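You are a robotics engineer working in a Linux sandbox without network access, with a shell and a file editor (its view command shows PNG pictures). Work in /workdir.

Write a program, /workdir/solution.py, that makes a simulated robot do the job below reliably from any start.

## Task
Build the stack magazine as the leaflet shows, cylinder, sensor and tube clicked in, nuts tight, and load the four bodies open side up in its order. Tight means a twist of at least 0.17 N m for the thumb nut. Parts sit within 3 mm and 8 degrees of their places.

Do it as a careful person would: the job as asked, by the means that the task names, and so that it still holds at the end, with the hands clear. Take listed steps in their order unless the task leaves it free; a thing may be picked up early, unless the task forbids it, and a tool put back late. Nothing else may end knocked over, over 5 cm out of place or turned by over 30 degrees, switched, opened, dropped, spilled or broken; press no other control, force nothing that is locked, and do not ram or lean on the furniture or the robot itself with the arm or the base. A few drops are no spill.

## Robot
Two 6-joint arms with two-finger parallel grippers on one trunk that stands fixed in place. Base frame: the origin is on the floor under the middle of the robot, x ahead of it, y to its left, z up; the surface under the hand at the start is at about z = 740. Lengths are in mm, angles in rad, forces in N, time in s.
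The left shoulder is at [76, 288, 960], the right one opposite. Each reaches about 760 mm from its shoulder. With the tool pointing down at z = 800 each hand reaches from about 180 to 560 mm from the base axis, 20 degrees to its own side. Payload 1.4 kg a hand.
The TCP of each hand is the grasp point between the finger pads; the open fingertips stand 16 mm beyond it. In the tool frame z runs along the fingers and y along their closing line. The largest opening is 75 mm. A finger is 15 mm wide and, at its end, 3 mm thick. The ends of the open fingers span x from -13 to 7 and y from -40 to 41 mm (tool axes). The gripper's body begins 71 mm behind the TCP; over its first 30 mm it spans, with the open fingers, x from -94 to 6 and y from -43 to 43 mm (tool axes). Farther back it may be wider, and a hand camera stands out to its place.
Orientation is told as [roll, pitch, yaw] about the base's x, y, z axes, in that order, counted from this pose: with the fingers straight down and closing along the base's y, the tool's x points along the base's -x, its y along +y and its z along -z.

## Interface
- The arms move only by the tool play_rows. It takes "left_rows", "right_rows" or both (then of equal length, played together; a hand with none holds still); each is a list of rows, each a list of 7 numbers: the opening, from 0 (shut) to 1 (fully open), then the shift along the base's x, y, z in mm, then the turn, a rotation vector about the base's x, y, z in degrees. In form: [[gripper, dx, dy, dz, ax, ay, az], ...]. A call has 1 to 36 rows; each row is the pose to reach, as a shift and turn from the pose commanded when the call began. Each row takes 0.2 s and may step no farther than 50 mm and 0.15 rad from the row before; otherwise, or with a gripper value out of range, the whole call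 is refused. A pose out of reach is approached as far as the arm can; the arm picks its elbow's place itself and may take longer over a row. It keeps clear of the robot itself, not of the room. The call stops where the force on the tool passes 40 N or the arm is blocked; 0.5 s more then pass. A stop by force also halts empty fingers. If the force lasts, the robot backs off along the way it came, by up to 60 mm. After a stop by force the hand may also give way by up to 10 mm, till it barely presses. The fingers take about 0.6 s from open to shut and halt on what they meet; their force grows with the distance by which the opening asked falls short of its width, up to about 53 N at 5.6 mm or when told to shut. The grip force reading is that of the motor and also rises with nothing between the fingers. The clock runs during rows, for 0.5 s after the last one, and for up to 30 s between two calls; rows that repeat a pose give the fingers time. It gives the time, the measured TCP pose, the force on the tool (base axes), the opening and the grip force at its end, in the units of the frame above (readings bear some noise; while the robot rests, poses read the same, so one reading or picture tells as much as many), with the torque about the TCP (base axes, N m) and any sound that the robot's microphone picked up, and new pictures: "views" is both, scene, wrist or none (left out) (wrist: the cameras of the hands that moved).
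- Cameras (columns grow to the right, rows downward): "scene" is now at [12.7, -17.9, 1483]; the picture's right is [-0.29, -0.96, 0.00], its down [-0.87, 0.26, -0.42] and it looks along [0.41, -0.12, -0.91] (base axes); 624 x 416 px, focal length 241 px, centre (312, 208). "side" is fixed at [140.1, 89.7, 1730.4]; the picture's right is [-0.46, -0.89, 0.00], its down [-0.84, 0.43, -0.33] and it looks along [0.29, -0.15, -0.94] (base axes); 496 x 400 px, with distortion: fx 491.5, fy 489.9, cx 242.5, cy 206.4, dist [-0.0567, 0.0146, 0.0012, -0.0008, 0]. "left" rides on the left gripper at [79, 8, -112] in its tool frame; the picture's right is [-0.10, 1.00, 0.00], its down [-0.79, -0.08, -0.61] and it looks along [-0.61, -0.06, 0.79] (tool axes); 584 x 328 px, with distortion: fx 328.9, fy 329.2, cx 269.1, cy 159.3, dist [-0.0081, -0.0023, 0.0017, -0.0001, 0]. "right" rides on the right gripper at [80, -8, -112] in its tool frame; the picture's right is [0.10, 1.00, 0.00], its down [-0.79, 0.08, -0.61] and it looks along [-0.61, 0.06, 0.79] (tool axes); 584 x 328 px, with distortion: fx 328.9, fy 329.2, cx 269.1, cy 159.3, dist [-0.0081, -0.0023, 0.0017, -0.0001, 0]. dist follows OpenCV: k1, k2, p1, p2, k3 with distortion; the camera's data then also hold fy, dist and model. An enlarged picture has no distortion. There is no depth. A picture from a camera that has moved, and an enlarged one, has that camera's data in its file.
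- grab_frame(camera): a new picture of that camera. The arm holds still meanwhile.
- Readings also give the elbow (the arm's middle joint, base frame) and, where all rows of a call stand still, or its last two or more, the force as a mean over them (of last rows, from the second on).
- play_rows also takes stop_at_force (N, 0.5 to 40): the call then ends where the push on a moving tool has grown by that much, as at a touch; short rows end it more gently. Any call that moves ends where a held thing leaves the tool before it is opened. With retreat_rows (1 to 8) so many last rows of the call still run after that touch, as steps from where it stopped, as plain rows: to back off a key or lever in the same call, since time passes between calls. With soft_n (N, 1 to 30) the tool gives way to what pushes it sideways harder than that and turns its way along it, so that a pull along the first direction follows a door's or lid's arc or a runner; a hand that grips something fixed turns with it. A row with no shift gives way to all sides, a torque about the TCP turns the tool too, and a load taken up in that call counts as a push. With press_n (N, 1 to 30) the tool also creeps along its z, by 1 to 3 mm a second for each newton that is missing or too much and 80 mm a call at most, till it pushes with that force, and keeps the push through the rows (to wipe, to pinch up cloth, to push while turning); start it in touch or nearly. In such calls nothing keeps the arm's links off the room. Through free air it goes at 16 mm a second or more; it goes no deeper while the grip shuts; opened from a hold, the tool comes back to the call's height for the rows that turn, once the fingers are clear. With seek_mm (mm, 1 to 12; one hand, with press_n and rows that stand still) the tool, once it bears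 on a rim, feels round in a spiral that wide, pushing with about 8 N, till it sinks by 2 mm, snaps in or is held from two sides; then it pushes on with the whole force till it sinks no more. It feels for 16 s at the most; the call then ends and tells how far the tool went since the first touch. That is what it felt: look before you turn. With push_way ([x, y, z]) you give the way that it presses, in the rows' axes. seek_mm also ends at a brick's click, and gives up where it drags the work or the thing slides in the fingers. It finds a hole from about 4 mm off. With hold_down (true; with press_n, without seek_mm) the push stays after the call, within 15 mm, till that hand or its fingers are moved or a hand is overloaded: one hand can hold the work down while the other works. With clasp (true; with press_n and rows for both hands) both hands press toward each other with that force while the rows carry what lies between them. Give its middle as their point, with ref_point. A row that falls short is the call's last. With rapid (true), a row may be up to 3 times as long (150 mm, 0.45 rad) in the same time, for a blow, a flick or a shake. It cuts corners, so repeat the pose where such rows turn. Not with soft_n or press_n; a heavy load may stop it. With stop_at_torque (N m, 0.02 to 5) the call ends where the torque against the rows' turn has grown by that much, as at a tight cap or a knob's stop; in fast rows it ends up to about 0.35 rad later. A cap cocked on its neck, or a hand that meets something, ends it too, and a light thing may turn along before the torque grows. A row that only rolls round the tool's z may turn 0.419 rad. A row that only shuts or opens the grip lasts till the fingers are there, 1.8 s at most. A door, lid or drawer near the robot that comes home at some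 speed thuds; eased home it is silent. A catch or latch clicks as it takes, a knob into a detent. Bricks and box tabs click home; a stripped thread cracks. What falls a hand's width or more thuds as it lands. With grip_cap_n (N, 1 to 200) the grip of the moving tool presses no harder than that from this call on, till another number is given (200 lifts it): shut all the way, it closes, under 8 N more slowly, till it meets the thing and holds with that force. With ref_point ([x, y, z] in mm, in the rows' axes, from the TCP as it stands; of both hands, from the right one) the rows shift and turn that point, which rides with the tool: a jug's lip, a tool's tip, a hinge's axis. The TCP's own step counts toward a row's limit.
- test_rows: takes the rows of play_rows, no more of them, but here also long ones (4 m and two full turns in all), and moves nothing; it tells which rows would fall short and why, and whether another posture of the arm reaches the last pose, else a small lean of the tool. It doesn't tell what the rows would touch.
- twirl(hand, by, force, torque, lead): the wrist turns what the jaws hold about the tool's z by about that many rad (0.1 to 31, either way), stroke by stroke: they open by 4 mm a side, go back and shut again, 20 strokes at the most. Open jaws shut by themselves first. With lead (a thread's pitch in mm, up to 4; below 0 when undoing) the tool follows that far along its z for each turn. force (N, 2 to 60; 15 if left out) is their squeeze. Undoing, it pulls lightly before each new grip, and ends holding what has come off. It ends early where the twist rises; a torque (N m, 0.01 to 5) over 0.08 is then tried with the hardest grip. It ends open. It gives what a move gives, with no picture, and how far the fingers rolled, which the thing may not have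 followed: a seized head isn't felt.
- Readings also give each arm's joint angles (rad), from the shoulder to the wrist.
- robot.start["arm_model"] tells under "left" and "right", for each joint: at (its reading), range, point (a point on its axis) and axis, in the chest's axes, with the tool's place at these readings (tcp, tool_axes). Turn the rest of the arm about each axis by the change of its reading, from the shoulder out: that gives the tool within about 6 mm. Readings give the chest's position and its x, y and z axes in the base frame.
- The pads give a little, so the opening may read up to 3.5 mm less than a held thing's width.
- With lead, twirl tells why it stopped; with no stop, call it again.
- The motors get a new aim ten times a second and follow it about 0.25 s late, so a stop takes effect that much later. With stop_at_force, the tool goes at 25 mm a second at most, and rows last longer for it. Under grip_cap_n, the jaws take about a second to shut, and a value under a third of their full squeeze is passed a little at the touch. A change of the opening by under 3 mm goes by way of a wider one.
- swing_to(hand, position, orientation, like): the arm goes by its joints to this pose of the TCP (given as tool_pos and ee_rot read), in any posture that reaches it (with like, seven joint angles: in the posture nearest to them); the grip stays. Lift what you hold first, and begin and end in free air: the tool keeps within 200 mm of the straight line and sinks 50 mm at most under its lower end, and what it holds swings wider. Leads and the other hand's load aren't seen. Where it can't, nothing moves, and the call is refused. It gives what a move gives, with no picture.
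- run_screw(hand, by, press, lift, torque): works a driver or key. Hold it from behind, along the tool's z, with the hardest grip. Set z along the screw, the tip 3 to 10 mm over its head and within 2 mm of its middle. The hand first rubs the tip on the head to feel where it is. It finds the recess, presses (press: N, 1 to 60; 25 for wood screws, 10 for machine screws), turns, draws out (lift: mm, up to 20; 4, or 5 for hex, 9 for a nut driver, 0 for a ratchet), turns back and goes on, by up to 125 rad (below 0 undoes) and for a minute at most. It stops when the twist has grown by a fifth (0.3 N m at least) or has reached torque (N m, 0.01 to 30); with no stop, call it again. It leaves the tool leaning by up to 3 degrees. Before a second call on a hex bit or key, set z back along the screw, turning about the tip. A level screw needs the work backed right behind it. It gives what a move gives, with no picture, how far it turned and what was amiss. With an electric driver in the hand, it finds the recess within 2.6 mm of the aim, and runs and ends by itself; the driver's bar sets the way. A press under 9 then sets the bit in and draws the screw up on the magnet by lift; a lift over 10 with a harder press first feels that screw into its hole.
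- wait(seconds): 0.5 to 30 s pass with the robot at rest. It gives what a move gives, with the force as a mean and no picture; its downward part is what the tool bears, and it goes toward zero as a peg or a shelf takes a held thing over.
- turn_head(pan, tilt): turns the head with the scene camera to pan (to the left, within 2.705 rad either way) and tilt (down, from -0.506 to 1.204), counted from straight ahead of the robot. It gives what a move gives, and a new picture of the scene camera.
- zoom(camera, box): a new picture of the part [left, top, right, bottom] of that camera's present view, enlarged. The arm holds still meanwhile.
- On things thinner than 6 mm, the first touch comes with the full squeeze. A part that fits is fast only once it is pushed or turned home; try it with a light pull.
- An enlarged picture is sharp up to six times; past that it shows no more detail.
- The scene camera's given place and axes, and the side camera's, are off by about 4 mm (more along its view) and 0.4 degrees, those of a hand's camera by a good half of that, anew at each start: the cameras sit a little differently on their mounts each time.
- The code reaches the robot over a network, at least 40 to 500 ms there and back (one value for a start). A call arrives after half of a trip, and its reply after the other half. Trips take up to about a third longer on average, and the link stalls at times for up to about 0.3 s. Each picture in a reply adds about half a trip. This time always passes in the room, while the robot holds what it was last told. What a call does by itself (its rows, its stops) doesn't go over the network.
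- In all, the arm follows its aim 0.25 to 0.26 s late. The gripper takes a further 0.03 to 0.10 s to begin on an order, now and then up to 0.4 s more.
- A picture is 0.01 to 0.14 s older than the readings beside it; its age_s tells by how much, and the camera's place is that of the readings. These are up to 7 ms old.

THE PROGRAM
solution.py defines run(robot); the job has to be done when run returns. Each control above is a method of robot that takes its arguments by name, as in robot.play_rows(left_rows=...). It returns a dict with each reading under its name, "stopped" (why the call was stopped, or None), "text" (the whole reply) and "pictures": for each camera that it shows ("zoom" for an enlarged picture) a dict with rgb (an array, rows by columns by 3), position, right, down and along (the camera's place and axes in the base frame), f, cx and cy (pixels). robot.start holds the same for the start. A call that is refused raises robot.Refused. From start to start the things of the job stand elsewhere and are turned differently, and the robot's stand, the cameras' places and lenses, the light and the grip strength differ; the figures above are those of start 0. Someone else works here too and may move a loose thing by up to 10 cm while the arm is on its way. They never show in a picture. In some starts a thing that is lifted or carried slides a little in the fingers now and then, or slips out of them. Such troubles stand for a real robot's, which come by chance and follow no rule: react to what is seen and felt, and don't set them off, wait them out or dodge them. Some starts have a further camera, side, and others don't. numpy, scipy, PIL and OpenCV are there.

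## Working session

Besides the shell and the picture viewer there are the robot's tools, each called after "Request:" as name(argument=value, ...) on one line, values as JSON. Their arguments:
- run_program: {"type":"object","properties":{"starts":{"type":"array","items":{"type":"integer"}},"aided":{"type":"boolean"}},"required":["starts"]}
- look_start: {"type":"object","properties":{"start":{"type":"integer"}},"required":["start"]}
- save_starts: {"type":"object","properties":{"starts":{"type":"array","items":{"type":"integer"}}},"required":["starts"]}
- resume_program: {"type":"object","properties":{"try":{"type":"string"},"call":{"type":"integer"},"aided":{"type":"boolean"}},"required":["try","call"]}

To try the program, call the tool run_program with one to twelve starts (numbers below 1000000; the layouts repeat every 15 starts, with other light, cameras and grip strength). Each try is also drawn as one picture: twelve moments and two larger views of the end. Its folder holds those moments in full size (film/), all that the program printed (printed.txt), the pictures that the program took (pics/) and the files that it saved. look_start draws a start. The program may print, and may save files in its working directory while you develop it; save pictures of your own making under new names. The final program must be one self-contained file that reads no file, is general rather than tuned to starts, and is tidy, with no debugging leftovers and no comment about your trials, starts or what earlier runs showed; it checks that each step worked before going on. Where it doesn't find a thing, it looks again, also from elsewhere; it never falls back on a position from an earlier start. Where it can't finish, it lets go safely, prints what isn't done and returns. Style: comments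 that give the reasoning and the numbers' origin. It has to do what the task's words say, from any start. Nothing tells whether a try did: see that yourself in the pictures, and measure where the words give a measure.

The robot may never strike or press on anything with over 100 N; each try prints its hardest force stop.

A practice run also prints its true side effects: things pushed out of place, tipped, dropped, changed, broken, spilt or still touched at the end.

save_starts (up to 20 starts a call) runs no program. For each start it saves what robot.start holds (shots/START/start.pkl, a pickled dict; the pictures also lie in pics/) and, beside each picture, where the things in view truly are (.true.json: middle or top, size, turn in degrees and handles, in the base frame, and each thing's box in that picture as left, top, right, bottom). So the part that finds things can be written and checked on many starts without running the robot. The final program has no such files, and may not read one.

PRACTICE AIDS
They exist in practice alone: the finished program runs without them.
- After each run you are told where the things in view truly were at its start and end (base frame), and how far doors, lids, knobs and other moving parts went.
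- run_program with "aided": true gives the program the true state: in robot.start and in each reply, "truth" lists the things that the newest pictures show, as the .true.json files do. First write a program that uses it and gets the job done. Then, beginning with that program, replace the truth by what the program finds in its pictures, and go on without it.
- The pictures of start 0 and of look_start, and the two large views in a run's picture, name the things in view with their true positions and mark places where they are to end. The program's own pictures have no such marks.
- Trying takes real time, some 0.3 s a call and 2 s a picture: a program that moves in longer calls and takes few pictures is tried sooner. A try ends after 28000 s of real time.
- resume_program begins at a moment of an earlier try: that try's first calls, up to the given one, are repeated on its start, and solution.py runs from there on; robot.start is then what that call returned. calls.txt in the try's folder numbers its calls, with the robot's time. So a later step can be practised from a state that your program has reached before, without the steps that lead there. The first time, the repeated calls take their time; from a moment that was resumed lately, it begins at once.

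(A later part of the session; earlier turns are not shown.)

```bash
cd /workdir; cat src/80_plan.py src/85_hands.py
```

```text
# ---------------------------------------------------------------------------
# Planning: which hand takes a part, how, and by way of which spot on the table.
# ---------------------------------------------------------------------------

PAD = np.array([-1.0, 0.0, 10.0])  # the point of the pads that takes hold, 6 mm from their end
ROOM_TO_TAKE, ROOM_TO_LEAVE = 14.0, 8.0  # how much wider than the part the fingers stand
LEAST_SLACK = 0.05  # rad
STOP_COST = 3.0  # setting a part down on the way counts as much as leaning by 40 degrees twice


class Grips:
    """Ways to hold a part: the tool's poses in the part's frame, each with a width and a cost.

    The hand may lean about its closing line, which is what gives it the reach for far things, and
    take hold a little higher to clear what is beneath. up is the upward direction in the part's
    frame where it is taken; where it is left upright, the hand leans by lean at most.
    """

    def __init__(self, holds, up=EZ, lean=55 * DEG, rises=(0, 1.5, 3, 4.5)):
        tools, widths, costs = [], [], []
        for (point, axis, width, cost), way, angle in itertools.product(holds, (1, -1), range(-55, 56, 5)):
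            y = way * axis
            z = rot(angle * DEG * y) @ -EZ
            if abs(angle) * DEG > lean or up @ z > -np.cos(56 * DEG) or abs(up @ y) > 0.2:
                continue
            axes = np.c_[np.cross(y, z), y, z]
            for rise in rises:
                tools.append(pose(point + rise * unit(up + EZ) - axes @ PAD, axes))
                widths.append(width)
                costs.append(cost + rise / 10)
        self.tools, self.widths, self.costs = np.reshape(tools, (-1, 4, 4)), np.array(widths), np.array(costs)

    def rate(self, arm, places, hover, relief=None, room=0.0):
        """The cost of each grip at each of the part's places: infinite if out of reach or blocked."""
        tools = np.asarray(places)[..., None, :, :] @ self.tools
        slack = np.minimum(arm.slack(tools), arm.slack(pose(hover * EZ) @ tools) + 0.02)
        lean = np.arccos(np.clip(-tools[..., 2, 2], -1, 1))
        costs = np.where(slack > LEAST_SLACK, (lean / (35 * DEG)) ** 2 + 0.06 / np.maximum(slack, 0.01), np.inf)
        for width in set(self.widths) if relief else ():
            chosen = np.isfinite(costs) & (self.widths == width)
            if chosen.any():
                clear = relief.clearance(tools[chosen], cached_points(min(width + room, FULL_OPENING))) >= 0
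                costs[chosen] += np.where(clear, 0, np.inf)
        return costs


class Move:
    """One hand takes a thing with the tool at hold (in the thing's frame) and leaves it at goal."""

    def __init__(self, arm, thing, hold, width, goal, cost):
        self.arm, self.thing, self.hold, self.width, self.goal, self.cost = arm, thing, hold, width, goal, cost
        self.path = [thing.place, goal]


def cheapest(moves):
    return min(filter(None, moves), key=lambda move: move.cost, default=None)


def alike(thing):
    """The poses that a thing may be said to have, all with the same side up."""
    places = thing.place @ thing.kind.spins
    return places[np.linalg.norm(places[:, 2, :3] - places[0, 2, :3], axis=1) < 0.1]


def plan_move(cell, thing, goal, seat=None):
    """The best move of a thing to goal, which is that seat's place or one on the table; or None."""
    here, there = alike(thing), goal @ thing.kind.spins
    up = here[0, 2, :3]
    grips = Grips(seat.holds, up, seat.lean) if seat else Grips(thing.kind.holds, up)
    reliefs = cell.relief(), cell.relief(without=thing)
    hover, room = (seat.depth + 15, ROOM_TO_LEAVE) if seat else (35, ROOM_TO_TAKE)
    best = None
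    for arm in cell.arms if len(grips.tools) else ():
        take = grips.rate(arm, here, 35, reliefs[0], ROOM_TO_TAKE)
        leave = grips.rate(arm, there, hover, reliefs[1], room)
        costs = take.min(0) + leave.min(0) + grips.costs
        k = costs.argmin()
        if costs[k] < (best.cost if best else np.inf):
            spin = inv(thing.place) @ here[take[:, k].argmin()]
            best = Move(arm, thing, spin @ grips.tools[k], grips.widths[k],
                        there[leave[:, k].argmin()] @ inv(spin), costs[k])
    return best


def free_places(cell, thing, lane):
    """Upright poses on the table, by spot and turn, and how much room each leaves round the thing."""
    spots = itertools.product(np.arange(cell.table_front + 25, 570, 25), np.arange(-420, cell.wall - 100, 30))
    places = np.array([flat_pose(x, y, TABLE_Z, 0) for x, y in spots])[:, None] @ KINDS["nut"].spins
    rim = apply(places, thing.shape.corners[::3].tolist() + [(0, 0, 0)])
    ground = Shape(1000)
    if lane is not None:
        ground.prism(lane, TABLE_Z, TABLE_Z + 1, "table")
    room = Relief(cell.items(without=thing) + cell.fixtures + [(ground, pose())]).distance(rim).min(-1)
    room[rim[..., 0].min(-1) < cell.table_front + 15] = 0
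    return places[room.max(1) > 20], room[room.max(1) > 20]


def plan_stop(cell, thing, goal, seat, lane=None):
    """The best move of a thing to a free spot, from where it is to go on to goal; or None."""
    places, room = free_places(cell, thing, lane)
    here = alike(thing)
    first = Grips(thing.kind.holds, here[0, 2, :3], rises=(1.5, 4.5))
    second = Grips(seat.holds, EZ, seat.lean, rises=(0,))
    legs, relief = np.full((2, *room.shape), np.inf), cell.relief()
    for arm in cell.arms if len(first.tools) else ():
        take = first.rate(arm, here, 35, relief, ROOM_TO_TAKE).min(0) + first.costs
        leave = second.rate(arm, goal @ thing.kind.spins, seat.depth + 15).min(0) + second.costs
        for leg, grips, end in zip(legs, (first, second), (take, leave)):
            if np.isfinite(end).any():
                np.minimum(leg, (grips.rate(arm, places, 35) + end).min(-1), out=leg)
    # Turns that leave the thing the same needn't be the same for both legs.
    legs = legs.reshape(2, len(places), len(thing.kind.spins), -1).min(2)
    places, room = places[:, :legs.shape[2]], room[:, :legs.shape[2]]
    # Where one stop won't do, the thing comes nearer to the ground that both hands share.
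    nearer = 4 * STOP_COST + np.linalg.norm(places[..., :2, 3] - (cell.table_front, 0), axis=-1) / 50
    costs = legs[0] + np.minimum(legs[1], nearer) + np.where(room > 20, (35 / np.maximum(room, 1)) ** 2, np.inf)
    for k in np.argsort(costs, axis=None)[:12]:
        move = np.isfinite(costs.flat[k]) and plan_move(cell, thing, places.reshape(-1, 4, 4)[k])
        if move:
            move.cost = costs.flat[k] + STOP_COST
            return move
    return None


def lane_of(move):
    """The outline of the ground that a thing and the hand's low parts sweep along a move's path."""
    hand = apply(move.hold, np.vstack(cached_points(move.width + ROOM_TO_TAKE)))
    points = apply(move.path, np.r_[move.thing.shape.corners, hand]).reshape(-1, 3)
    return outline_of(points[points[:, 2] < TABLE_Z + 65])


def in_lane(cell, move):
    """The parts that are in the way of that move, the nearest to the robot first."""
    lane, now = lane_of(move), outline_of(move.thing.corners)
    things = [t for t in cell.loose() if t is not move.thing
              and beside(lane, t.corners) < min(18, beside(now, t.corners) - 1)]
    return sorted(things, key=lambda t: t.place[0, 3])


def plan_aside(cell, move, base_place):
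    """A move of one of the parts that are in another move's way."""
    for thing in in_lane(cell, move):
        seat = next(seat for seat in cell.seats if seat.name == thing.name and not seat.part)
        aside = plan_stop(cell, thing, base_place @ seat.pose, seat, lane_of(move))
        if aside:
            return aside
    raise Trouble(f"no hand can get at the {move.thing.name}")


def plan_step(cell, seat):
    """The next move toward filling a seat, and whether it ends there."""
    goal, things = cell.base.place @ seat.pose, cell.loose(seat.name)
    direct = cheapest(plan_move(cell, thing, goal, seat) for thing in things)
    if direct and direct.cost < STOP_COST + 1.5:
        return direct, True
    move = cheapest([direct] + [plan_stop(cell, thing, goal, seat) for thing in things])
    if move:
        return move, move is direct
    # Neighbours are in the way of the grip that would be the best without them.
    wishes = []
    for thing, arm in itertools.product(things, cell.arms):
        here = alike(thing)
        grips = Grips(thing.kind.holds, here[0, 2, :3])
        relief = Relief([(t.shape, t.place) for t in cell.things if t is thing or t not in cell.loose()] + cell.fixtures)
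        costs = grips.rate(arm, here, 35, relief, ROOM_TO_TAKE) + grips.costs
        wishes += [Move(arm, thing, inv(thing.place) @ here[j] @ grips.tools[k], grips.widths[k], thing.place, costs[j, k])
                   for j, k in np.argwhere(np.isfinite(costs))]
    if not wishes:
        raise Trouble(f"the {seat.name} is out of reach")
    return plan_aside(cell, cheapest(wishes), cell.base.place), False


def nut_slack(cell, places):
    """How well the studs can be reached from straight above, with the base at each of these places."""
    rolls = KINDS["nut"].spins @ pose(axes=DOWN)
    slack = [[arm.slack(places[:, None] @ pose((*stud, STUD_TOP + 20)) @ rolls) for arm in cell.arms] for stud in STUDS]
    return np.sort(slack)[..., -10].max(1).min(0)  # over more than half a turn of the hand


def towed(place, post, way):
    """The base's pose after one post has been pulled by way; it swings in behind like a trailer.

    Its friction against turning acts as if it stood on a ring of 35 mm radius.
    """
    lever = place[:3, :3] @ (*post, 0)
    angle = wrap(np.arctan2(lever[1], lever[0]) - np.arctan2(way[1], way[0]))
    left = 2 * np.arctan(np.tan(angle / 2) * np.exp(-norm(way) * norm(post) / (35 ** 2 + norm(post) ** 2)))
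    return shifted(place, lever + way) @ flat_pose(0, 0, 0, left - angle) @ pose((-post[0], -post[1], 0))


def efforts_at(cell, places):
    """What each part costs with the base at each of these places: as it lies now, and set aside."""
    efforts = {}
    for seat in (seat for seat in cell.seats if not seat.part):
        grips = Grips(seat.holds, EZ, seat.lean, rises=(0,))
        goals = (places @ seat.pose)[:, None] @ KINDS[seat.name].spins
        leave = np.array([grips.rate(arm, goals, seat.depth + 15).min(1) + grips.costs for arm in cell.arms])
        for thing in [t for t in cell.loose(seat.name) if t not in efforts][:1]:
            take = np.array([grips.rate(arm, alike(thing), 35).min(0) for arm in cell.arms])
            stop = leave.min((0, 2)) + STOP_COST + 1
            efforts[thing] = np.minimum((take[:, None] + leave).min((0, 2)), stop), stop
    return efforts


def plan_drag(cell):
    """The drag that brings the base to where the job takes the least effort; None if it may stay."""
    base = cell.base
    post = min(STUDS, key=lambda post: apply(base.place, (*post, 0))[0])
    ways = np.array([(0, 0, 0), *itertools.product(range(-260, 21, 12), range(-300, 301, 15), [0])], float)
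    ways = ways[ways @ base.place[:3, :3] @ (*post, 0) >= 0]  # a trailer can't be pushed
    places = np.array([towed(base.place, post, way) for way in ways])
    corners, fixtures = apply(places, base.shape.corners), Relief(cell.fixtures)
    room = np.minimum(corners[..., 0].min(1) - cell.table_front, fixtures.distance(corners).min(1) - 60)
    # Less is asked of the place where it stands than of one to aim at, as a drag ends a little off.
    spare = np.where(ways.any(1), 1, 0)
    good = (room > -20 + 22 * spare) & (nut_slack(cell, places) > 0.08 + 0.05 * spare)
    ways, places = ways[good], places[good]
    efforts = efforts_at(cell, places)
    moves = [Move(None, base, None, 0, base.place, sum(e[0][0] for e in efforts.values()) - 2)] if good[0] else []
    grips = Grips([hold for hold in base.kind.holds if hold[0][:2] == post], rises=(0,))
    relief = Relief([(t.shape, t.place) for t in cell.things if t not in cell.loose()] + cell.fixtures)
    for arm in cell.arms:
        costs = grips.rate(arm, base.place, 35, relief, ROOM_TO_TAKE) + grips.rate(arm, places, 35)
        for k in np.flatnonzero(np.isfinite(costs.min(1)) & ways.any(1)):
            move = Move(arm, base, grips.tools[costs[k].argmin()], 16, places[k], costs[k].min())
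            count = int(norm(ways[k]) / 20) + 1
            move.path = [towed(base.place, post, ways[k] * step / count) for step in range(count + 1)]
            aside = in_lane(cell, move)
            move.cost += norm(ways[k]) / 100 + sum(e[t in aside][k] for t, e in efforts.items())
            room = fixtures.distance(apply(move.path, base.shape.corners)).min(1)
            if room.min() > min(35, room[0] - 3):  # its far corner swings out toward the leaflet
                moves.append(move)
    if not moves or cheapest(moves).cost == np.inf:
        raise Trouble("there is no way to bring the base within reach")
    return cheapest(moves) if cheapest(moves).arm else None


# ---------------------------------------------------------------------------
# Handling: take a thing, put it down, fit it in.
# ---------------------------------------------------------------------------

LEAST_SUPPORT = 0.4  # true fits find 55 to 100 % of the edges


def look_from(cell, eyes, target):
    """Takes a picture of target from one of these points; gives the arm that did."""
    (tool, cost), arm = min(((arm.viewpoint(eyes, target), arm) for arm in cell.arms), key=lambda best: best[0][1])
    if cost == np.inf:
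        raise Trouble("no hand gets a view")
    arm.travel(tool, look=True)
    return arm


def look_at(cell, thing):
    middle = thing.corners.mean(0)
    return look_from(cell, np.concatenate([middle + r * spokes(EZ, 12) + 190 * EZ for r in (90, 160)]), middle)


def sight(arm, thing):
    """Measures a thing in the hand's newest picture; a second try allows that it was nudged."""
    for _ in range(2):
        fit = arm.fit([arm.view], thing)
        if fit.support > LEAST_SUPPORT:
            arm.believe(fit)
            return
        thing.doubt(6, 5 * DEG)
    raise Trouble(f"the {thing.name} isn't where it was expected")


def take(arm, thing, hold, width):
    """Closes the fingers on a thing, with the tool at hold in the thing's frame."""
    planned = thing.place
    top = apply(planned, thing.shape.corners)[:, 2].max()
    arm.opening = min(width + ROOM_TO_TAKE, FULL_OPENING)
    arm.travel(arm.raised(planned @ hold, max(top - (planned @ hold)[2, 3] + 28, 30)), look=True)
    sight(arm, thing)
    arm.follow([shifted(thing.place @ hold, 25 * EZ), thing.place @ hold], pace=12, look=True)
    for attempt in range(4):
        sight(arm, thing)
        miss = pose_step(inv(arm.tool) @ thing.place @ hold)
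        if norm(miss[:3] / (1.5, 2, 1.2)) < 1 + attempt / 3 and norm(miss[3:]) < 2.5 * DEG:
            break
        arm.settle(thing.place @ hold)
    else:
        raise Trouble(f"the fingers don't get round the {thing.name}")
    arm.open(0)
    if not width - 4.5 < arm.width < width + 2:
        arm.open(width + ROOM_TO_TAKE)
        raise Trouble(f"the fingers didn't close squarely on the {thing.name}")
    # Closing centres the thing between the pads and squares it with them.
    arm.held = thing
    arm.taken = arm.grip = step_pose(miss * [1, 0, 1, 0, 1, 0]) @ inv(hold)


def check_grip(arm):
    """Measures the held thing in a close picture, once as it was taken and once as if it had slid."""
    points = apply(inv(arm.mount) @ arm.grip, arm.held.shape.corners)
    views = [arm.close_up(points, 8)]
    fit, slid = arm.look_at_held(views, 1), arm.look_at_held(views, 5)
    if slid.support > fit.support + 0.12:
        fit, arm.taken = slid, arm.mount @ slid.place
    if fit.support < 0.35:
        raise Trouble(f"the {arm.held.name} doesn't lie in the fingers as it should")
    arm.grip = arm.mount @ fit.place


def leave(arm, height):
    """Lets go, rises by height and takes a picture."""
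    arm.open(arm.width + 1 + ROOM_TO_LEAVE)
    arm.held = None
    arm.follow([arm.raised(arm.tool, height)], pace=15, look=True)


def put(arm, goal):
    """Sets the held thing down on the table."""
    thing = arm.held
    arm.travel(arm.raised(goal @ inv(arm.grip), 20), look=True)
    check_grip(arm)
    tool = goal @ inv(arm.grip)
    arm.follow([shifted(tool, 12 * EZ), shifted(tool, -0.7 * EZ)], pace=5)
    thing.lay(shifted(goal, ((arm.tool @ arm.grip) - goal)[:3, 3] * [1, 1, 0]), 1.5, 2 * DEG)
    leave(arm, 30)
    sight(arm, thing)


def set_aside(arm):
    """Puts the held thing back on the nearest free spot, as upright as the arm's reach allows."""
    places, room = free_places(arm.cell, arm.held, None)
    places = places[room > 25]
    tools = places @ inv(arm.grip)
    costs = np.linalg.norm(tools - arm.tool, axis=-2) @ (1, 0, 1, 0.01)
    good = np.minimum(arm.slack(tools), arm.slack(pose(30 * EZ) @ tools)) > LEAST_SLACK
    good &= arm.cell.relief(arm.held).clearance(tools, cached_points(round(arm.width + 10))) > -2
    put(arm, places[np.where(good, costs, np.inf).argmin()] if good.any() else arm.held.place)


def offset(place, goal, points):
    """How far the worst of these points of a thing at place lies beside its goal."""
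    return np.linalg.norm((apply(place, points) - apply(goal, points))[:, :2], axis=1).max()


def line_up(arm, base, seat, points, play):
    """Brings the held thing to seat, in the base's frame, and gives the tool's best pose to aim at.

    Each move ends a little off at random, so later misses are only corrected in part.
    """
    aim = base.place @ seat @ inv(arm.grip)
    for attempt in range(1, 7):
        arm.settle(aim)
        sight(arm, base)
        miss = offset(arm.tool @ arm.grip, base.place @ seat, points)
        aim = between(arm.tool, base.place @ seat @ inv(arm.grip), max(1 / attempt, (miss - 1) / max(miss, 1)))
        if miss < play * (0.7 + 0.3 * attempt):
            return aim
    raise Trouble(f"the {arm.held.name} can't be lined up")


def drag(move):
    """Pulls the base along by a post; of a long way, only the first 100 mm."""
    arm, base = move.arm, move.thing
    path = move.path if len(move.path) < 9 else move.path[:6]
    take(arm, base, move.hold, move.width)
    arm.held = None  # it stays on the table
    tools = [place @ inv(path[0]) @ arm.tool for place in path[1:]]
    # The soft arm trails its aim by 9 mm under the base's friction.
    lead = 9 * unit((tools[-1] - arm.tool)[:3, 3])
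    arm.follow(tools + [shifted(tools[-1], lead)], pace=8)
    arm.play([np.r_[-lead, 0, 0, 0]])
    base.lay(path[-1], 5, 5 * DEG)
    leave(arm, 70)
    sight(arm, base)
```

```bash
cd /workdir; cat src/87_fit.py src/95_job.py dev/shim.py dev/trace.py
```

```text
# ---------------------------------------------------------------------------
# Fitting the parts in.
# ---------------------------------------------------------------------------

BRIDGE_TOP = 51.9
PITCH = 1.0  # of the studs' M6 thread
# Where to aim beside the seat after a miss, along the camera's view and across it.
SIDESTEPS = ((0, 0), (0, 0), (0.8, 0), (-0.8, 0), (0, 0.7), (0, -0.7), (1.5, 0), (-1.5, 0))


def height_over(arm, place):
    """How far the held part is above that place on the base, by the newest picture."""
    base = arm.cell.base
    base.doubt(0.5, 0.3 * DEG)
    sight(arm, base)
    return (inv(base.place @ place) @ arm.tool @ arm.grip)[2, 3]


def push_home(arm, seat, place):
    """Pushes the lined-up part down, the harder the surer it is in its guides; tells if it is home."""
    if seat.name.endswith("body"):
        arm.follow([shifted(arm.tool, -6 * EZ)], pace=2, look=True)
        return height_over(arm, place) < 4
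    for force in (6, 12, 20, 30) if seat.clicks else (6, 12):
        arm.press(force, 1.6 + seat.depth / 20)
        height = height_over(arm, place)
        if arm.clicked if seat.clicks else height < 2:
            return True
        if height > seat.depth - 2.2:
            # It stands on the rim, whose height is known. That tells how far it is from the
            # camera, which the picture of a small part leaves open by a millimetre or two.
            ray = unit((arm.grip - arm.mount)[:3, 3])
            sink = arm.tool[2, :3] @ ray
            arm.taken = shifted(arm.grip, ray * np.clip((seat.depth - height) * sink / (sink ** 2 + 0.2), -2, 2))
            return False
    return False


def insert(arm, seat, place):
    """Brings the held part to its place on the base. After a miss it lifts it and tries again."""
    base, thing = arm.cell.base, arm.held
    points = thing.shape.corners * [1, 1, 0] if len(thing.kind.spins) < ROUND else np.zeros((1, 3))
    arm.travel(base.place @ shifted(place, (seat.depth + 12) * EZ) @ inv(arm.grip), look=True)
    arm.clicked = False
    for along, across in SIDESTEPS:
        check_grip(arm)
        sight(arm, base)
        side = (inv(base.place) @ arm.tool)[:3, 1]
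        above = shifted(place, along * np.cross(side, EZ) + across * side + (seat.depth + 3) * EZ)
        aim = line_up(arm, base, above, points, seat.play)
        arm.follow([aim, shifted(aim, -7 * EZ)], pace=1.2)
        if push_home(arm, seat, place):
            if seat.name == "pusher":  # against its stop, where its hole meets the cylinder's pin
                arm.follow([shifted(arm.tool, 5 * base.place[:3, 0])], pace=1)
            return
        # A light pull tells a part that is fast, though no click was heard, from a loose one.
        arm.follow([shifted(arm.tool, 5 * EZ)], pace=2, look=True)
        if seat.clicks and height_over(arm, place) < 1:
            return
        arm.follow([base.place @ shifted(above, 5 * EZ) @ inv(arm.grip)], pace=4, look=True)
    raise Trouble(f"the {thing.name} doesn't go in")


def seated(arm, thing, shift, turn):
    """Measures a fitted part, which may be that far off: its pose on the base, and the fit's support."""
    fit = arm.fit([arm.view], thing, spread(shift, turn))
    return inv(thing.host.place) @ arm.eye(arm.view)[0] @ fit.place, fit.support


def arc_round(arm, nut):
    """The longest sweep, clockwise and under half a turn, that the upright hand can make round a nut.

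    At this height the pads cover the nut all along its way, and their tips clear the bridge by 4 mm.
    """
    point = apply(nut.host.place, (*nut.seat[:2, 3], BRIDGE_TOP + 10))
    out = point - SHOULDERS[arm.name]
    yaws = np.arctan2(out[1], out[0]) + np.arange(2.1, -2.1, -0.13)
    tools = np.array([flat_pose(*point, yaw) for yaw in yaws]) @ pose(-DOWN @ PAD, DOWN)
    free = (arm.slack(tools) > LEAST_SLACK) & (arm.cell.relief(nut).clearance(tools, cached_points(32)) > -1)
    runs = [list(run) for ok, run in itertools.groupby(range(len(free)), free.__getitem__) if ok]
    run = max(runs, key=len, default=[])
    spare = max(len(run) - 27, 0) // 2
    return tools[run[spare:spare + 27]]


def reach_nut(cell, nut):
    """Brings open fingers round a nut that is on its stud; gives the arm."""
    arm = max(cell.arms, key=lambda arm: len(arc_round(arm, nut)))
    if len(arc_round(arm, nut)) < 8:
        raise Trouble("no hand has room to turn the nut")
    arm.opening = 32
    arm.travel(arm.raised(arc_round(arm, nut)[4], 25), look=True)
    sight(arm, cell.base)
    arm.settle(shifted(arc_round(arm, nut)[4], 14 * EZ))
    sight(arm, cell.base)
    arm.follow([arc_round(arm, nut)[4]], pace=4)
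    return arm


def turn_nut(arm, nut, turns, **options):
    """Turns the gripped nut clockwise through these angles; gives the twist that is felt at the end."""
    axis, tool = pose(nut.place[:3, 3]), arm.tool
    tools = [axis @ flat_pose(0, 0, -PITCH * turn / (2 * np.pi), -turn) @ inv(axis) @ tool for turn in turns]
    reply = arm.play([row_to(arm.reading, arm.reading_for(tool)) for tool in tools], **options)
    return reply[arm.name + "_moment"][2]


def tighten(arm, nut):
    """Runs a nut down its stud, stroke by stroke, and pulls it tight.

    Once it bears on the bridge the twist grows by 1 N m for each rad, and at about 0.4 N m the
    pads slip, which spares the thread. The stop at 0.3 N m includes the joints' friction, so a
    further 0.35 rad follows, and the twist must then stand well over the 0.17 N m asked for.
    """
    base = nut.host
    free = []  # the twist that is felt while the nut runs freely
    for stroke in range(60):
        tools = arc_round(arm, nut)
        if len(tools) < 8:
            raise Trouble(f"the {arm.name} hand has no room to turn the nut")
        here = np.argmin([gap(arm.tool, tool)[1] for tool in tools])
        arm.open(32)
        arm.play_poses([arm.reading_for(tool) for tool in (*tools[here::-1], tools[0])], arm.reading, views="wrist")
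        for attempt in range(3):
            base.doubt(0.5, 0.3 * DEG)
            sight(arm, base)
            tools = arc_round(arm, nut)
            if norm((arm.tool - tools[0])[:3, 3]) < 3 + attempt:
                break
            arm.settle(tools[0])
        place, support = seated(arm, nut, (0.2, 0.2, 2), 0.5 * DEG)
        arm.open(0)
        if not 18 < arm.width < 24:
            raise Trouble("the fingers didn't close squarely on the nut")
        if support > LEAST_SUPPORT:
            nut.seat = shifted(nut.seat, (place - nut.seat)[2, 3] * EZ)
        start = arm.reading
        twist = turn_nut(arm, nut, 0.13 * np.arange(1, len(tools) - 3), stop_at_torque=0.3)
        stopped = arm.reply["stopped"]
        nut.seat = shifted(nut.seat, -PITCH * gap(start, arm.reading)[1] / (2 * np.pi) * EZ)
        if nut.seat[2, 3] > BRIDGE_TOP + 0.6:
            free += [] if stopped else [twist]
        elif stopped or nut.seat[2, 3] < BRIDGE_TOP:
            twist = turn_nut(arm, nut, np.minimum(0.05 * np.arange(1, 10), 0.35))
            if twist - np.median(free or [0.06]) > 0.22:
                return leave(arm, 45)
    raise Trouble("the nut doesn't get tight")


# ---------------------------------------------------------------------------
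# The job: the leaflet's steps in their order, each one checked.
# ---------------------------------------------------------------------------

def relocate(move):
    take(move.arm, move.thing, move.hold, move.width)
    put(move.arm, move.goal)


def bring_base(cell):
    """Drags the base to where the hands can work on it, after clearing the way."""
    for _ in range(14):
        move = plan_drag(cell)
        if not move:
            return
        if in_lane(cell, move):
            relocate(plan_aside(cell, move, move.goal))
        else:
            drag(move)
    raise Trouble("the base doesn't get to a good place")


def fill(cell, seat):
    """Brings a part to its seat, by way of the table if one grip won't do; gives the arm."""
    if not cell.loose(seat.name):
        raise Trouble(f"the {seat.name} can't be found")
    if seat.name == "sensor":
        find_window(cell, cell.loose("sensor")[0])
    for _ in range(6):
        move, ends_there = plan_step(cell, seat)
        if ends_there:
            arm, place = move.arm, inv(cell.base.place) @ move.goal
            take(arm, move.thing, move.hold, move.width)
            insert(arm, seat, place)
            seat.part, move.thing.host, move.thing.seat = move.thing, cell.base, place
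            if seat.name != "nut":
                leave(arm, 45)
            arm.held = None
            return arm
        relocate(move)
    raise Trouble(f"the {seat.name} can't be brought to its place")


def confirm(arm, seat):
    """Checks by a picture that a part sits where it should; if it doesn't, it counts as loose again."""
    thing, base = seat.part, arm.cell.base
    base.doubt(0.5, 0.3 * DEG)
    sight(arm, base)
    place, support = seated(arm, thing, 1.5, 1.5 * DEG)
    shift, turn = gap(thing.seat, place)
    if support < LEAST_SUPPORT or shift > 2.5 or turn > 4 * DEG:
        seat.part = None
        thing.lay(base.place @ place, 2, 2 * DEG)
        raise Trouble(f"the {thing.name} doesn't sit as it should")


def confirm_body(cell, seat):
    """Checks, by a look down the tube, that a body has dropped onto the ones before it."""
    thing, base = seat.part, cell.base
    below = sum(s.done for s in cell.seats if s.name.endswith("body"))
    thing.seat = pose((*seat.pose[:2, 3], 12.5 + 25 * below))
    rim = apply(base.place @ seat.pose, 10 * EZ)
    arm = look_from(cell, rim + np.array([(0, 0, 0), *(10 * spokes(EZ, 8)), *(20 * spokes(EZ, 8))]) + 170 * EZ, rim)
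    sight(arm, base)
    view = arm.close_up(apply(inv(arm.eye(arm.view)[0]), rim + 24 * spokes(EZ, 8)), 10)
    debug_body(arm, view, thing)


def work(cell, attempt):
    """Looks at the table and goes on from the first step that isn't done."""
    survey(cell, pan=(0.0, 0.2, -0.2)[attempt % 3])
    if cell.base.lost:
        raise Trouble("the base can't be found")
    if not any(seat.part for seat in cell.seats if seat.name == "bridge"):  # it covers the base's handles
        bring_base(cell)
    for seat in cell.seats:
        if seat.done:
            continue
        arm = None if seat.part else fill(cell, seat)
        if seat.name == "nut":
            tighten(arm or reach_nut(cell, seat.part), seat.part)
        elif seat.name.endswith("body"):
            confirm_body(cell, seat)
        else:
            confirm(arm or look_at(cell, seat.part), seat)
        seat.done = True


def let_go(arm):
    """Frees a hand after a trouble: it sets down what it still holds, and rises."""
    thing = arm.held
    if thing and arm.width > 4:
        arm.follow([arm.raised(arm.tool, 30)], pace=8)
        set_aside(arm)
    elif arm.tool[2, 3] < TABLE_Z + 160:
        leave(arm, 50)
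    arm.held = None


def run(robot):
    cell = Cell(robot)
    for arm in cell.arms:
        arm.find_fingers()
    failures = []  # how many steps were done at each trouble
    while len(failures) < 20 and failures[-6:].count(sum(seat.done for seat in cell.seats)) < 6:
        try:
            for arm in cell.arms if failures else ():
                let_go(arm)
            work(cell, failures.count(sum(seat.done for seat in cell.seats)))
            for arm in cell.arms:
                arm.park()
            print("The stack magazine is built and loaded.")
            return
        except (Trouble, robot.Refused) as trouble:
            print(f"Trouble: {trouble}.")
            failures.append(sum(seat.done for seat in cell.seats))
    for arm in cell.arms:
        with contextlib.suppress(Trouble, robot.Refused):
            let_go(arm)
            arm.park()
    print("Not done:", ", ".join(seat.name for seat in cell.seats if not seat.done) or "any step")


# ======================= development shim (not part of the final program) =======================
import pickle, time, traceback, io, base64, zlib
np.set_printoptions(suppress=True, precision=2, linewidth=200)
NAMES={'magazine base':'base','pusher block':'pusher','tube bridge':'bridge','feed cylinder':'cylinder','light sensor':'sensor','thumb nut':'nut','stack tube':'tube','wide-bore cylinder body':'body'}
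RESUME=None; STOP_AFTER=None; LOG=[]; CELL=[]
def say(*a): LOG.append(f'[{CELL[0].robot.n} {CELL[0].robot.t:.0f}s] '+' '.join(map(str,a)))
def _pack(r):
    r=dict(r); r['pictures']={k:{**p,'rgb':cv2.imencode('.jpg',np.ascontiguousarray(p['rgb']),[cv2.IMWRITE_JPEG_QUALITY,97,cv2.IMWRITE_JPEG_SAMPLING_FACTOR,cv2.IMWRITE_JPEG_SAMPLING_FACTOR_444])[1]} for k,p in r.get('pictures',{}).items()}; return r
class Shim:
    def __init__(s,robot):
        s.r=robot; s.start=robot.start; s.Refused=robot.Refused; s.log=[]; s.truth=robot.start.get('truth'); s.t=0; s.n=RESUME[0] if RESUME else 0; s.marks={}
    def __getattr__(s,name):
        def f(**k):
            r=getattr(s.r,name)(**k); s.n+=1
            s.log.append((name,k,_pack(r))); s.t=r.get('t',s.t)
            if r.get('truth'): s.truth=r['truth']
            if r.get('heard') or (r.get('stopped') and 'stop_at_torque' not in k): say('   ~',r.get('heard') or '',r.get('stopped') or '')
            return r
        return f
    def save(s):
        pickle.dump((s.start,s.log,s.marks),open("log.pkl","wb")); open('trace.txt','w').write('\n'.join(LOG)+'\n')
def true_of(cell,thing,place=None):
    place=thing.place if place is None else place
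    c=[t for t in cell.robot.truth or [] if NAMES.get(t['name'])==thing.name.split()[-1]]
    return min(c,key=lambda t:norm(np.subtract(t['centre'],place[:3,3]))) if c else None
def fmt(p): return f'{p[:3,3].round(1)} yaw {yaw_of(p)/DEG:.1f} tilt {tilt_of(p)/DEG:.1f}'
def tfmt(t): return f"TRUE {t['centre'][:2]} z{t['foot_top_z']} yaw {t['yaw']} tilt {t['tilt']}" if t else ''
def stepf(p): s=pose_step(p); return f'{s[:3].round(1)} {(s[3:]/DEG).round(1)}'
class _P(pickle.Pickler):
    def persistent_id(s,o):
        if isinstance(o,Shim): return ('robot',)
        if isinstance(o,View): return ('view',)
        if isinstance(o,dict) and 'pictures' in o: return ('reply',)
        if isinstance(o,type) and globals().get(o.__name__) is o: return ('cls',o.__name__)
        if isinstance(o,(Kind,Shape)):
            for n,k in KINDS.items():
                if o is k: return ('kind',n)
                if o is k.shape: return ('shape',n)
def _loads(b,robot):
    class U(pickle.Unpickler):
        def persistent_load(s,p):
            return {'robot':lambda:robot,'view':lambda:None,'reply':lambda:None,'cls':lambda:globals()[p[1]],'kind':lambda:KINDS[p[1]],'shape':lambda:KINDS[p[1]].shape}[p[0]]()
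    return U(io.BytesIO(b)).load()
def checkpoint(cell,tag,obj=None):
    f=io.BytesIO(); _P(f).dump((cell,obj)); cell.robot.marks[cell.robot.n]=(tag,f.getvalue())
def restore(robot):
    n,b=RESUME; cell,obj=_loads(zlib.decompress(base64.b64decode(b)),robot)
    for a in cell.arms: a.take(robot.start)
    for c in cell.arms+[cell.head]: c.frame()
    return cell,obj
class Enough(BaseException): pass
def _wrap(name,before=None,after=None,owner=None):
    old=getattr(owner,name) if owner else globals()[name]
    def new(*a,**k):
        s=before and before(*a,**k)
        r=old(*a,**k)
        if after: after(r,s,*a,**k)
        return r
    setattr(owner,name,new) if owner else globals().__setitem__(name,new)
def _d(m): return f"{m.thing.name}:{m.arm.name[0]} lean {tilt_of(m.thing.place@m.hold@pose(axes=DOWN))/DEG:.0f}/{tilt_of(m.goal@m.hold@pose(axes=DOWN))/DEG:.0f} w{m.width} cost {m.cost:.1f} from {m.thing.place[:2,3].round()} to {m.goal[:2,3].round()} {yaw_of(m.goal)/DEG:.0f}"
def _now(arm,seat): return stepf(pose(axes=seat[:3,:3])@inv(arm.cell.base.place@seat)@arm.tool@arm.grip@pose(axes=seat[:3,:3].T))
def _fit(f,s,cam,views,thing,*a,**k):
    if f.support<0.6 or cam.name!='scene' and norm(pose_step(inv(f.guess)@f.place)[:3])>4: say(f'    fit {cam.name} {thing.name} sup {f.support:.2f} len {f.length:.0f} innov {stepf(inv(f.guess)@f.place)}')
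_wrap('fit',after=_fit,owner=Camera)
_wrap('find_fingers',after=lambda r,s,arm:say('fingers',r,stepf(inv(arm.given_mount)@arm.mount)),owner=Arm)
_wrap('look_at_held',after=lambda f,s,arm,v,d=1:(f.support<0.6 or d==1) and say(f'    held {arm.held.name} d{d} sup {f.support:.2f} {stepf(arm.mount@f.place@inv(arm.taken))} w {arm.width}'),owner=Arm)
_wrap('height_over',after=lambda h,s,arm,place:say('    at',_now(arm,place),'F',arm.reply[arm.name+'_wrist_force']))
_wrap('line_up',lambda arm,*a:arm.cell.robot.n,lambda r,n,arm,base,seat,*a:say('    lined in',arm.cell.robot.n-n,_now(arm,seat)))
_wrap('turn_nut',after=lambda t,s,arm,nut,turns,**o:(arm.reply['stopped'] or not o) and say(f'    nut h {nut.seat[2,3]:.2f} rows {len(turns)} twist {t} {(arm.reply["stopped"] or "")[:30]}'))
_wrap('search',after=lambda r,s,scene,thing,rest:r[0]>0.55 and say(f'  search {scene.camera.name} {thing.name} {r[0]:.2f}',fmt(r[1])))
_wrap('learn_room',after=lambda r,s,scene:say('room',CELL[0].table_front,CELL[0].wall,fmt(CELL[0].fixtures[0][1]),[x.name[0] for x in CELL[0].seats[7:]]))
_wrap('plan_step',lambda cell,seat:checkpoint(cell,'plan '+seat.name),lambda r,s,cell,seat:say('=====' if r[1] else '-- stop',_d(r[0])))
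_wrap('plan_drag',lambda cell:checkpoint(cell,'plan drag'),lambda r,s,cell:say('-- drag',r and _d(r),'base',fmt(cell.base.place),tfmt(true_of(cell,cell.base))))
_wrap('plan_aside',after=lambda r,s,*a:say('-- aside',_d(r)))
_wrap('take',lambda arm,*a:arm.cell.robot.n,lambda r,n,arm,thing,*a:say('  took',thing.name,'in',arm.cell.robot.n-n,'w',arm.width,'gf',arm.reply[arm.name+'_gripper_force']))
_wrap('seated',after=lambda r,s,arm,thing,*a:thing.name!='nut' and say('  seated',stepf(inv(thing.seat)@r[0]),f'{r[1]:.2f}',tfmt(true_of(arm.cell,thing))))
_wrap('find_window',lambda c,t:t.place,lambda r,p,c,t:say('  window',stepf(inv(p)@t.place)))
_wrap('let_go',lambda arm:checkpoint(arm.cell,'let go') if arm.name=='left' else 0)
_wrap('confirm_body',lambda cell,seat:checkpoint(cell,'confirm body'))
_wrap('tighten',lambda arm,nut:checkpoint(arm.cell,'tighten'))
def debug_body(arm,view,thing):
    seat=thing.seat; out=[]
    for dz in (-12,0,12,24):
        thing.seat=shifted(seat,dz*EZ); f=arm.fit([view],thing,spread((1.5,1.5,5),1*DEG),doubt=5)
        out.append(f'{(inv(thing.host.place@seat)@arm.eye(view)[0]@f.place)[2,3]:.1f}:{f.support:.2f}')
    thing.seat=seat; say('  body',*out,tfmt(true_of(arm.cell,thing)))
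_trouble=Trouble.__init__
def _tr(self,msg):
    _trouble(self,msg); say('!!!!! TROUBLE',msg,'<',' '.join(f.name for f in traceback.extract_stack()[-6:-1]))
Trouble.__init__=_tr
_Cell=Cell.__init__
def _ci(self,robot):
    _Cell(self,robot); CELL[:]=[self]
    if RESUME:
        old,_=restore(robot); self.__dict__.update(old.__dict__)
        for c in self.arms+[self.head]: c.cell=self
        Arm.find_fingers=lambda arm:True
Cell.__init__=_ci
_survey=survey
def survey(cell,*a,**k):
    if RESUME and not hasattr(survey,'once'): survey.once=1; return
    _survey(cell,*a,**k)
    if STOP_AFTER=='survey':
        find_window(cell,cell.loose('sensor')[0])
        for t in cell.things: say('  =',t.name,'LOST'*t.lost,fmt(t.place),tfmt(true_of(cell,t)))
        raise Enough
_run=run
def run(robot):
    robot=Shim(robot)
    try: _run(robot)
    except Enough: pass
    except Exception: print(traceback.format_exc()[-900:]); LOG.append(traceback.format_exc())
    robot.save(); print('calls',robot.n,'t',robot.t)
```

```bash
cd /workdir; cat src/90_survey.py
```

```text
# ---------------------------------------------------------------------------
# The survey: what lies where on the table, and what the leaflet asks for.
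# ---------------------------------------------------------------------------

# How each material differs from the table round it, as mean and deviation: in the logarithm of
# its brightness, of red over green and of blue over green. Shadows hardly change the last two.
LOOKS = {
    "table": ((-0.08, 0.2), (0, 0.012), (0, 0.011)), "white": ((0, 0.25), (0, 0.012), (0.031, 0.011)),
    "metal": ((-0.25, 0.35), (-0.04, 0.025), (0.1, 0.03)), "black": ((-1.6, 0.4), (-0.04, 0.04), (0.14, 0.06)),
    "yellow": ((-0.8, 0.5), (0.17, 0.05), (-1.1, 0.35)), "brass": ((-0.65, 0.3), (0.09, 0.03), (-0.39, 0.08)),
    "blue": ((-0.65, 0.2), (-0.35, 0.13), (0.55, 0.13)), "red": ((-0.77, 0.3), (0.29, 0.07), (-0.18, 0.16)),
    "purple": ((-1.1, 0.5), (0.37, 0.15), (0.75, 0.25)), "teal": ((-1.1, 0.5), (-0.9, 0.35), (0.04, 0.04)),
    "clear": ((-0.45, 0.2), (-0.27, 0.08), (0.26, 0.09)),
}
LEAST_MATCH, SURE_MATCH = 0.6, 0.78  # shares of a thing's picture that look as expected


class Scene:
    """A picture of the table, with the chance of each material at every second pixel."""

    def __init__(self, camera, view):
        self.camera, self.view, self.eye = camera, view, camera.eye(view)[0]
        self.grid = np.stack(np.meshgrid(*(np.arange(0.0, n, 2) for n in view.size)), -1)
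        self.ground = self.on_level(self.grid, TABLE_Z)
        r, g, b = np.moveaxis(np.log(cv2.GaussianBlur(view.rgb, (0, 0), 1.0)[::2, ::2] + 8), -1, 0)
        looks = np.stack([(r + g + b) / 3, r - g, b - g], -1)
        # The table fills most of the middle. From there a smooth fit follows the light across it.
        u, v = np.moveaxis(self.grid / view.size - 0.5, -1, 0)
        terms = np.stack([u ** 0, u, v, u * u, u * v, v * v], -1)
        self.claimed = np.isfinite(cast(camera.own_items(), view.rays(self.grid).reshape(-1, 3))[0]).reshape(u.shape)
        x, y = np.moveaxis(self.ground[..., :2], -1, 0)
        middle = ~self.claimed & (x > (camera.cell.table_front or 350)) & (x < 640) & (np.abs(y) < 400)
        if middle.mean() < 0.02:
            raise Trouble("the picture shows too little of the table")
        rest = looks - np.median(looks[middle], 0)
        for region in (middle, x < 800, x < 800):
            bare = region & ~self.claimed & (np.abs(rest) < (0.25, 0.018, 0.018)).all(-1)
            rest = looks - terms @ np.linalg.lstsq(terms[bare][::7], looks[bare][::7], rcond=None)[0]
        self.chances = np.zeros((len(MATERIALS), *u.shape), np.float32)
        for name, look in LOOKS.items():
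            mean, deviation = np.transpose(look)
            square = (((rest - mean) / deviation) ** 2).sum(-1)
            self.chances[MATERIALS.index(name)] = (1 + square / 8) ** -6 / deviation.prod() ** 0.5
        self.chances /= self.chances.sum(0) + 0.2  # the rest is for what looks like none of them
        self.chances[LABEL] = self.chances[METAL]  # they have the same hue
        self.chances[HOLE] = np.clip(-0.5 - rest[..., 0], 0, 1)  # dark, of any hue
        # Pixels on an edge are mixed, so each counts half as the best of its neighbours.
        self.chances = (self.chances + ndimage.maximum_filter(self.chances, (1, 3, 3))) / 2

    def on_level(self, pixels, z):
        rays = self.view.rays(pixels) @ self.eye[:3, :3].T
        return self.eye[:3, 3] + rays * (z - self.eye[2, 3]) / np.minimum(rays[..., 2:], -0.01)

    def pixels(self, points):
        return self.view.project(apply(inv(self.eye), points))

    def chance(self, points, materials):
        """The chance that these points show those materials; under even where they can't be seen."""
        pixels = self.pixels(points)
        x, y = np.moveaxis(np.rint(np.clip(pixels, 0, self.view.size - 2) / 2).astype(int), -1, 0)
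        return np.where(self.view.inside(pixels) & ~self.claimed[y, x], self.chances[materials, y, x], 0.45)

    def claim(self, points, materials):
        """Notes that these materials, within the outline of the points, are accounted for."""
        hull = np.zeros(self.claimed.shape, np.uint8)
        cv2.fillConvexPoly(hull, np.int32(outline_of(self.pixels(points)) / 2), 1)
        self.claimed |= ndimage.binary_dilation(hull, iterations=2) & (self.chances[materials].sum(0) > 0.2)

    def claim_thing(self, thing):
        parts = self.camera.cell.parts_of(thing)
        self.claim(np.concatenate([apply(thing.place @ p, shape.corners) for shape, p in parts]), materials_of(parts))

    def blobs(self, materials, size, height, count):
        """The spots on the table that most look like a patch of these materials, size mm across."""
        scale = self.view.f[0] / 2 / np.median(np.linalg.norm(self.ground - self.eye[:3, 3], axis=-1))
        cell, (x, y) = self.camera.cell, np.moveaxis(self.ground[..., :2], -1, 0)
        free = ~self.claimed & (x > cell.table_front) & (x < 900) & (y > -600) & (y < cell.wall)
        blob = cv2.GaussianBlur(self.chances[materials].sum(0) * free, (0, 0), size * scale / 4)
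        blob *= cv2.blur(np.maximum(self.chances[TABLE], self.claimed), (int(2 * size * scale),) * 2)  # not on the robot
        peaks = (blob == ndimage.maximum_filter(blob, int(size * scale / 2) + 3)) & (blob > 0.05)
        best = self.grid[peaks][np.argsort(-blob[peaks])[:count]]
        return self.on_level(best, TABLE_Z + height / 2) - height / 2 * EZ

    def template(self, parts, place):
        """What should show on a thing at place and in a 5 mm rim round it: points in its frame,
        their materials, and weights that give small marks a say. parts are its shapes and poses."""
        corners = np.concatenate([apply(place @ p, shape.corners) for shape, p in parts])
        pixels = self.pixels(corners)
        rim = 5 * self.view.f[0] / norm(place[:3, 3] - self.eye[:3, 3])
        low, high = pixels.min(0) - rim, pixels.max(0) + rim
        pitch = np.sqrt((high - low).prod() / 900)
        grid = np.stack(np.meshgrid(*(np.arange(a, b, pitch) for a, b in zip(low, high))), -1)
        rays = self.view.rays(grid).reshape(-1, 3)
        depth, _, materials = cast([(shape, inv(self.eye) @ place @ p) for shape, p in parts], rays, False)
        hit = np.isfinite(depth)
        points = self.on_level(grid, TABLE_Z).reshape(-1, 3)
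        points[hit] = apply(self.eye, rays[hit] * depth[hit, None])
        keep = (ndimage.distance_transform_edt(~hit.reshape(grid.shape[:2])) <= max(rim / pitch, 1)).ravel()
        weights = np.bincount(materials[keep])[materials[keep]] ** -0.4
        return apply(inv(place), points[keep]), materials[keep], weights / weights.sum()

    def match(self, template, place, reach=0.0):
        """The best match of a template within reach of place: the share that fits, and the pose."""
        points, materials, weights = template
        steps = np.array(list(itertools.product(np.linspace(-1, 1, 7), repeat=2)))
        for span in (reach, reach / 3, reach / 9):
            shifts = np.insert(steps * span, 2, 0, 1)
            shares = self.chance(apply(place, points) + shifts[:, None], materials) @ weights
            place = shifted(place, shifts[shares.argmax()])
        return shares.max(), place


def best_match(matches):
    return max(matches, key=lambda match: match[0], default=(0.0, None))


def find_table(scene):
    """The x of the table's front edge and the y of the wall at its left end."""
    xs, ys = np.arange(200, 950, 2), np.arange(-300, 620, 2)
    bare = scene.chance(np.stack(np.meshgrid(xs, ys, [TABLE_Z]), -1)[:, :, 0], TABLE) > 0.6
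    return xs[np.argmax(bare[ys < 300].mean(0) > 0.3)], ys[bare[:, xs > 550].mean(1) > 0.1].max(initial=400)


def on_leaflet(right, up):
    """A point of the A3 leaflet, from the middle of its lower edge; it leans back by 30 degrees."""
    return right, up * np.cos(60 * DEG), up * np.sin(60 * DEG)


def in_step(step, left, down):
    """A point of a step's box, from its top right corner. The boxes are 80 by 87.3 mm, five in a row."""
    row, column = divmod(step - 1, 5)
    return on_leaflet(80 * column - 120 - left, 269 - 87.3 * row - down)


def read_leaflet(scene):
    """The leaflet's pose and the colours of the bodies in its steps 8 to 11; None if it can't be read."""
    marks = [(on_leaflet(right, up), "white") for right in range(-205, 206, 41) for up in (6, 291)]
    marks += [(on_leaflet(right, up), "white") for right in (-205, 205) for up in range(30, 290, 30)]
    marks += [((right, -out, 0), "table") for right in range(-205, 206, 41) for out in (8, 20)]
    marks += [(on_leaflet(right, up), "table") for right in (-230, -217, 217, 230) for up in (20, 50, 80)]
    for step, (left, down) in itertools.product(range(1, 12), ((21, 3), (24, 3), (21, 6), (24, 6))):
        marks += [(in_step(step, left, down), "metal"), (in_step(step, left + 10, down), "white")]  # the pale blue inset
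    marks += [(in_step(4, 10, 9), "yellow"), (in_step(6, 10, 9), "brass")] * 4
    points, materials = np.array([mark[0] for mark in marks]), np.array([MATERIALS.index(mark[1]) for mark in marks])
    template = points, materials, np.full(len(marks), 1 / len(marks))
    starts = itertools.product(range(560, 900, 30), range(-240, 241, 30), np.arange(-125, -54, 5) * DEG)
    starts = np.array([flat_pose(x, y, TABLE_Z, yaw) for x, y, yaw in starts])
    starts = starts[np.argsort(-scene.chance(apply(starts, points), materials).mean(1))[:25]]
    share, place = best_match(scene.match(template, start @ flat_pose(0, 0, 0, turn * DEG), 18)
                              for start in starts for turn in (-1.7, 0, 1.7))
    share, place = best_match(scene.match(template, place @ flat_pose(0, 0, 0, turn * DEG), 6) for turn in np.arange(-4, 4.1, 0.5))
    # A body fills about half of these 18 mm squares.
    icons = [[in_step(step, left, down) for left in range(1, 20, 2) for down in range(0, 19, 2)] for step in (8, 9, 10, 11)]
    votes = np.array([scene.chance(apply(place, icons), MATERIALS.index(colour)).mean(1) for colour in BODY_COLOURS])
    if share < LEAST_MATCH or votes.max(0).min() < 0.2:
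        return None
    return place, [BODY_COLOURS[k] for k in votes.argmax(0)]


def easel_shape():
    """The leaflet's stand, as steps that hem it in with 5 mm to spare."""
    s = Shape(500)
    for k in range(8):
        s.box((-215, 215), (19 * k - 5, 200), (0, 33.5 * (k + 1)), "white")
    return s


def materials_of(parts):
    return list({solid.material for shape, _ in parts for solid in shape.solids})


def search(scene, thing, rest):
    """The best match for a thing in that attitude anywhere in a scene: its share and its pose."""
    parts, kind = scene.camera.cell.parts_of(thing), thing.kind
    size = max(1.5 * kind.radius, kind.height)
    yaws = np.arange(0, 2 * np.pi / (len(kind.spins) if abs(rest[2, 2]) > 0.9 else 1) - 0.01, 20 * DEG)
    places = [flat_pose(*spot, yaw) @ rest for spot in scene.blobs(materials_of(parts), size, kind.height, 5) for yaw in yaws]
    matches = sorted((scene.match(scene.template(parts, place), place, 0.3 * size) for place in places), key=lambda m: -m[0])
    places = [pose(place[:3, 3], rot(turn * DEG * EZ) @ place[:3, :3]) for _, place in matches[:3] for turn in range(-12, 13, 4)]
    return best_match(scene.match(scene.template(parts, place), place, 4) for place in places)


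def locate(scene, thing, matches):
    """Measures a thing at the best of these matches, if its edges bear that out too."""
    fits = []
    for share, place in matches:
        if share > LEAST_MATCH:
            # The place is as unsure as the camera's own, but in this picture it is right to a few mm.
            thing.lay(place, 25, 15 * DEG)
            fit = scene.camera.fit([scene.view], thing, doubt=7)
            if fit.support > LEAST_SUPPORT:
                fits.append((share + fit.support / 2 - 0.08 * (place[2, 2] < 0.9), place, fit))
    thing.lost = True
    if fits:
        _, place, fit = best_match(fits)
        thing.lay(place, 25, 15 * DEG)
        scene.camera.believe(fit)
        scene.claim_thing(thing)


def locate_lost(scene):
    """Seeks the lost things in a scene. Large ones come first, as they hold likenesses of small
    ones. Those that match less well when upright come last, and may have tumbled."""
    cell = scene.camera.cell
    scene.claim(apply(cell.fixtures[0][1], cell.fixtures[0][0].corners), np.arange(1, len(MATERIALS)))
    unsure = []
    for thing in sorted((t for t in cell.things if not t.host), key=lambda t: (t.lost, -t.kind.radius)):
        if not thing.lost:
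            scene.claim_thing(thing)
            continue
        match = search(scene, thing, pose())
        locate(scene, thing, [match] if match[0] > SURE_MATCH or thing is cell.base else [])
        unsure += [(match[0], thing)] * thing.lost
    for _, thing in sorted(unsure, key=lambda pair: -pair[0]):
        locate(scene, thing, [search(scene, thing, rest) for rest in thing.kind.rests])


def learn_room(scene):
    """Notes the table's bounds and the leaflet, and from that the parts to look for."""
    cell, leaflet = scene.camera.cell, read_leaflet(scene)
    if not leaflet:
        raise Trouble("the leaflet can't be read")
    cell.table_front, cell.wall = find_table(scene)
    wall = Shape(1000)
    wall.box((0, 1100), (cell.wall - 5, 800), (0, 900), "white")
    cell.fixtures = [(easel_shape(), leaflet[0]), (wall, pose(TABLE_Z * EZ))]
    cell.seats = seats_for(leaflet[1])
    cell.things = [Thing(cell.belief, name) for name in ("base", *(seat.name for seat in cell.seats))]
    cell.base = cell.things[0]


def survey(cell, pan):
    """Finds all loose things anew. What the head doesn't see, the hands look for from close by."""
    for arm in cell.arms:
        arm.park()
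    scene = Scene(cell.head, cell.head.mosaic(pan))
    if not cell.seats:
        learn_room(scene)
    for thing in cell.things:
        thing.lost = not thing.host
    locate_lost(scene)
    calibrate(cell)
    for y, x in itertools.product((300, 100, -130, -360), (cell.table_front + 90, 560)):
        if any(thing.lost for thing in cell.things):
            arm = cell.arms[y < 0]
            arm.travel(arm.vantage(np.array([x, y, TABLE_Z]), 0, 170), look=True)
            locate_lost(Scene(arm, arm.view))


def calibrate(cell):
    """Shows the base to each hand from three sides, which tells most of the arm's errors."""
    for arm in cell.arms:
        if not arm.calibrated and not cell.base.lost:
            for roll, height in ((0, 150), (1.2, 130), (-1.2, 130)):
                arm.travel(arm.vantage(cell.base.place[:3, 3], roll, height), look=True)
                if arm.mount is arm.given_mount:
                    arm.find_fingers()
                sight(arm, cell.base)
            arm.calibrated = True


def find_window(cell, sensor):
    """Tells the sensor's front from its back, by a hand's picture of one of its broad sides."""
    middle = apply(sensor.place, (0, 0, 21))
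    eyes = np.concatenate([middle + radius * spokes(EZ, 16) + 170 * EZ for radius in (130, 200, 270)])
    arm = look_from(cell, eyes[np.abs(unit(eyes - middle) @ sensor.place[:3, 1]) > 0.4], middle)
    sight(arm, sensor)
    side = np.sign(apply(inv(sensor.place), arm.eye(arm.view)[0][:3, 3])[1])
    points = apply(sensor.place, [(x, 8 * side, z) for x in (-3, 0, 3) for z in (20, 23, 26)])
    red, yellow = Scene(arm, arm.view).chance(points, [[MATERIALS.index("red")], [MATERIALS.index("yellow")]]).mean(1)
    if abs(red - yellow) < 0.3:
        raise Trouble("the sensor's window can't be made out")
    if (red > yellow) == (side > 0):
        sensor.rest = sensor.rest @ flat_pose(0, 0, 0, np.pi)
```

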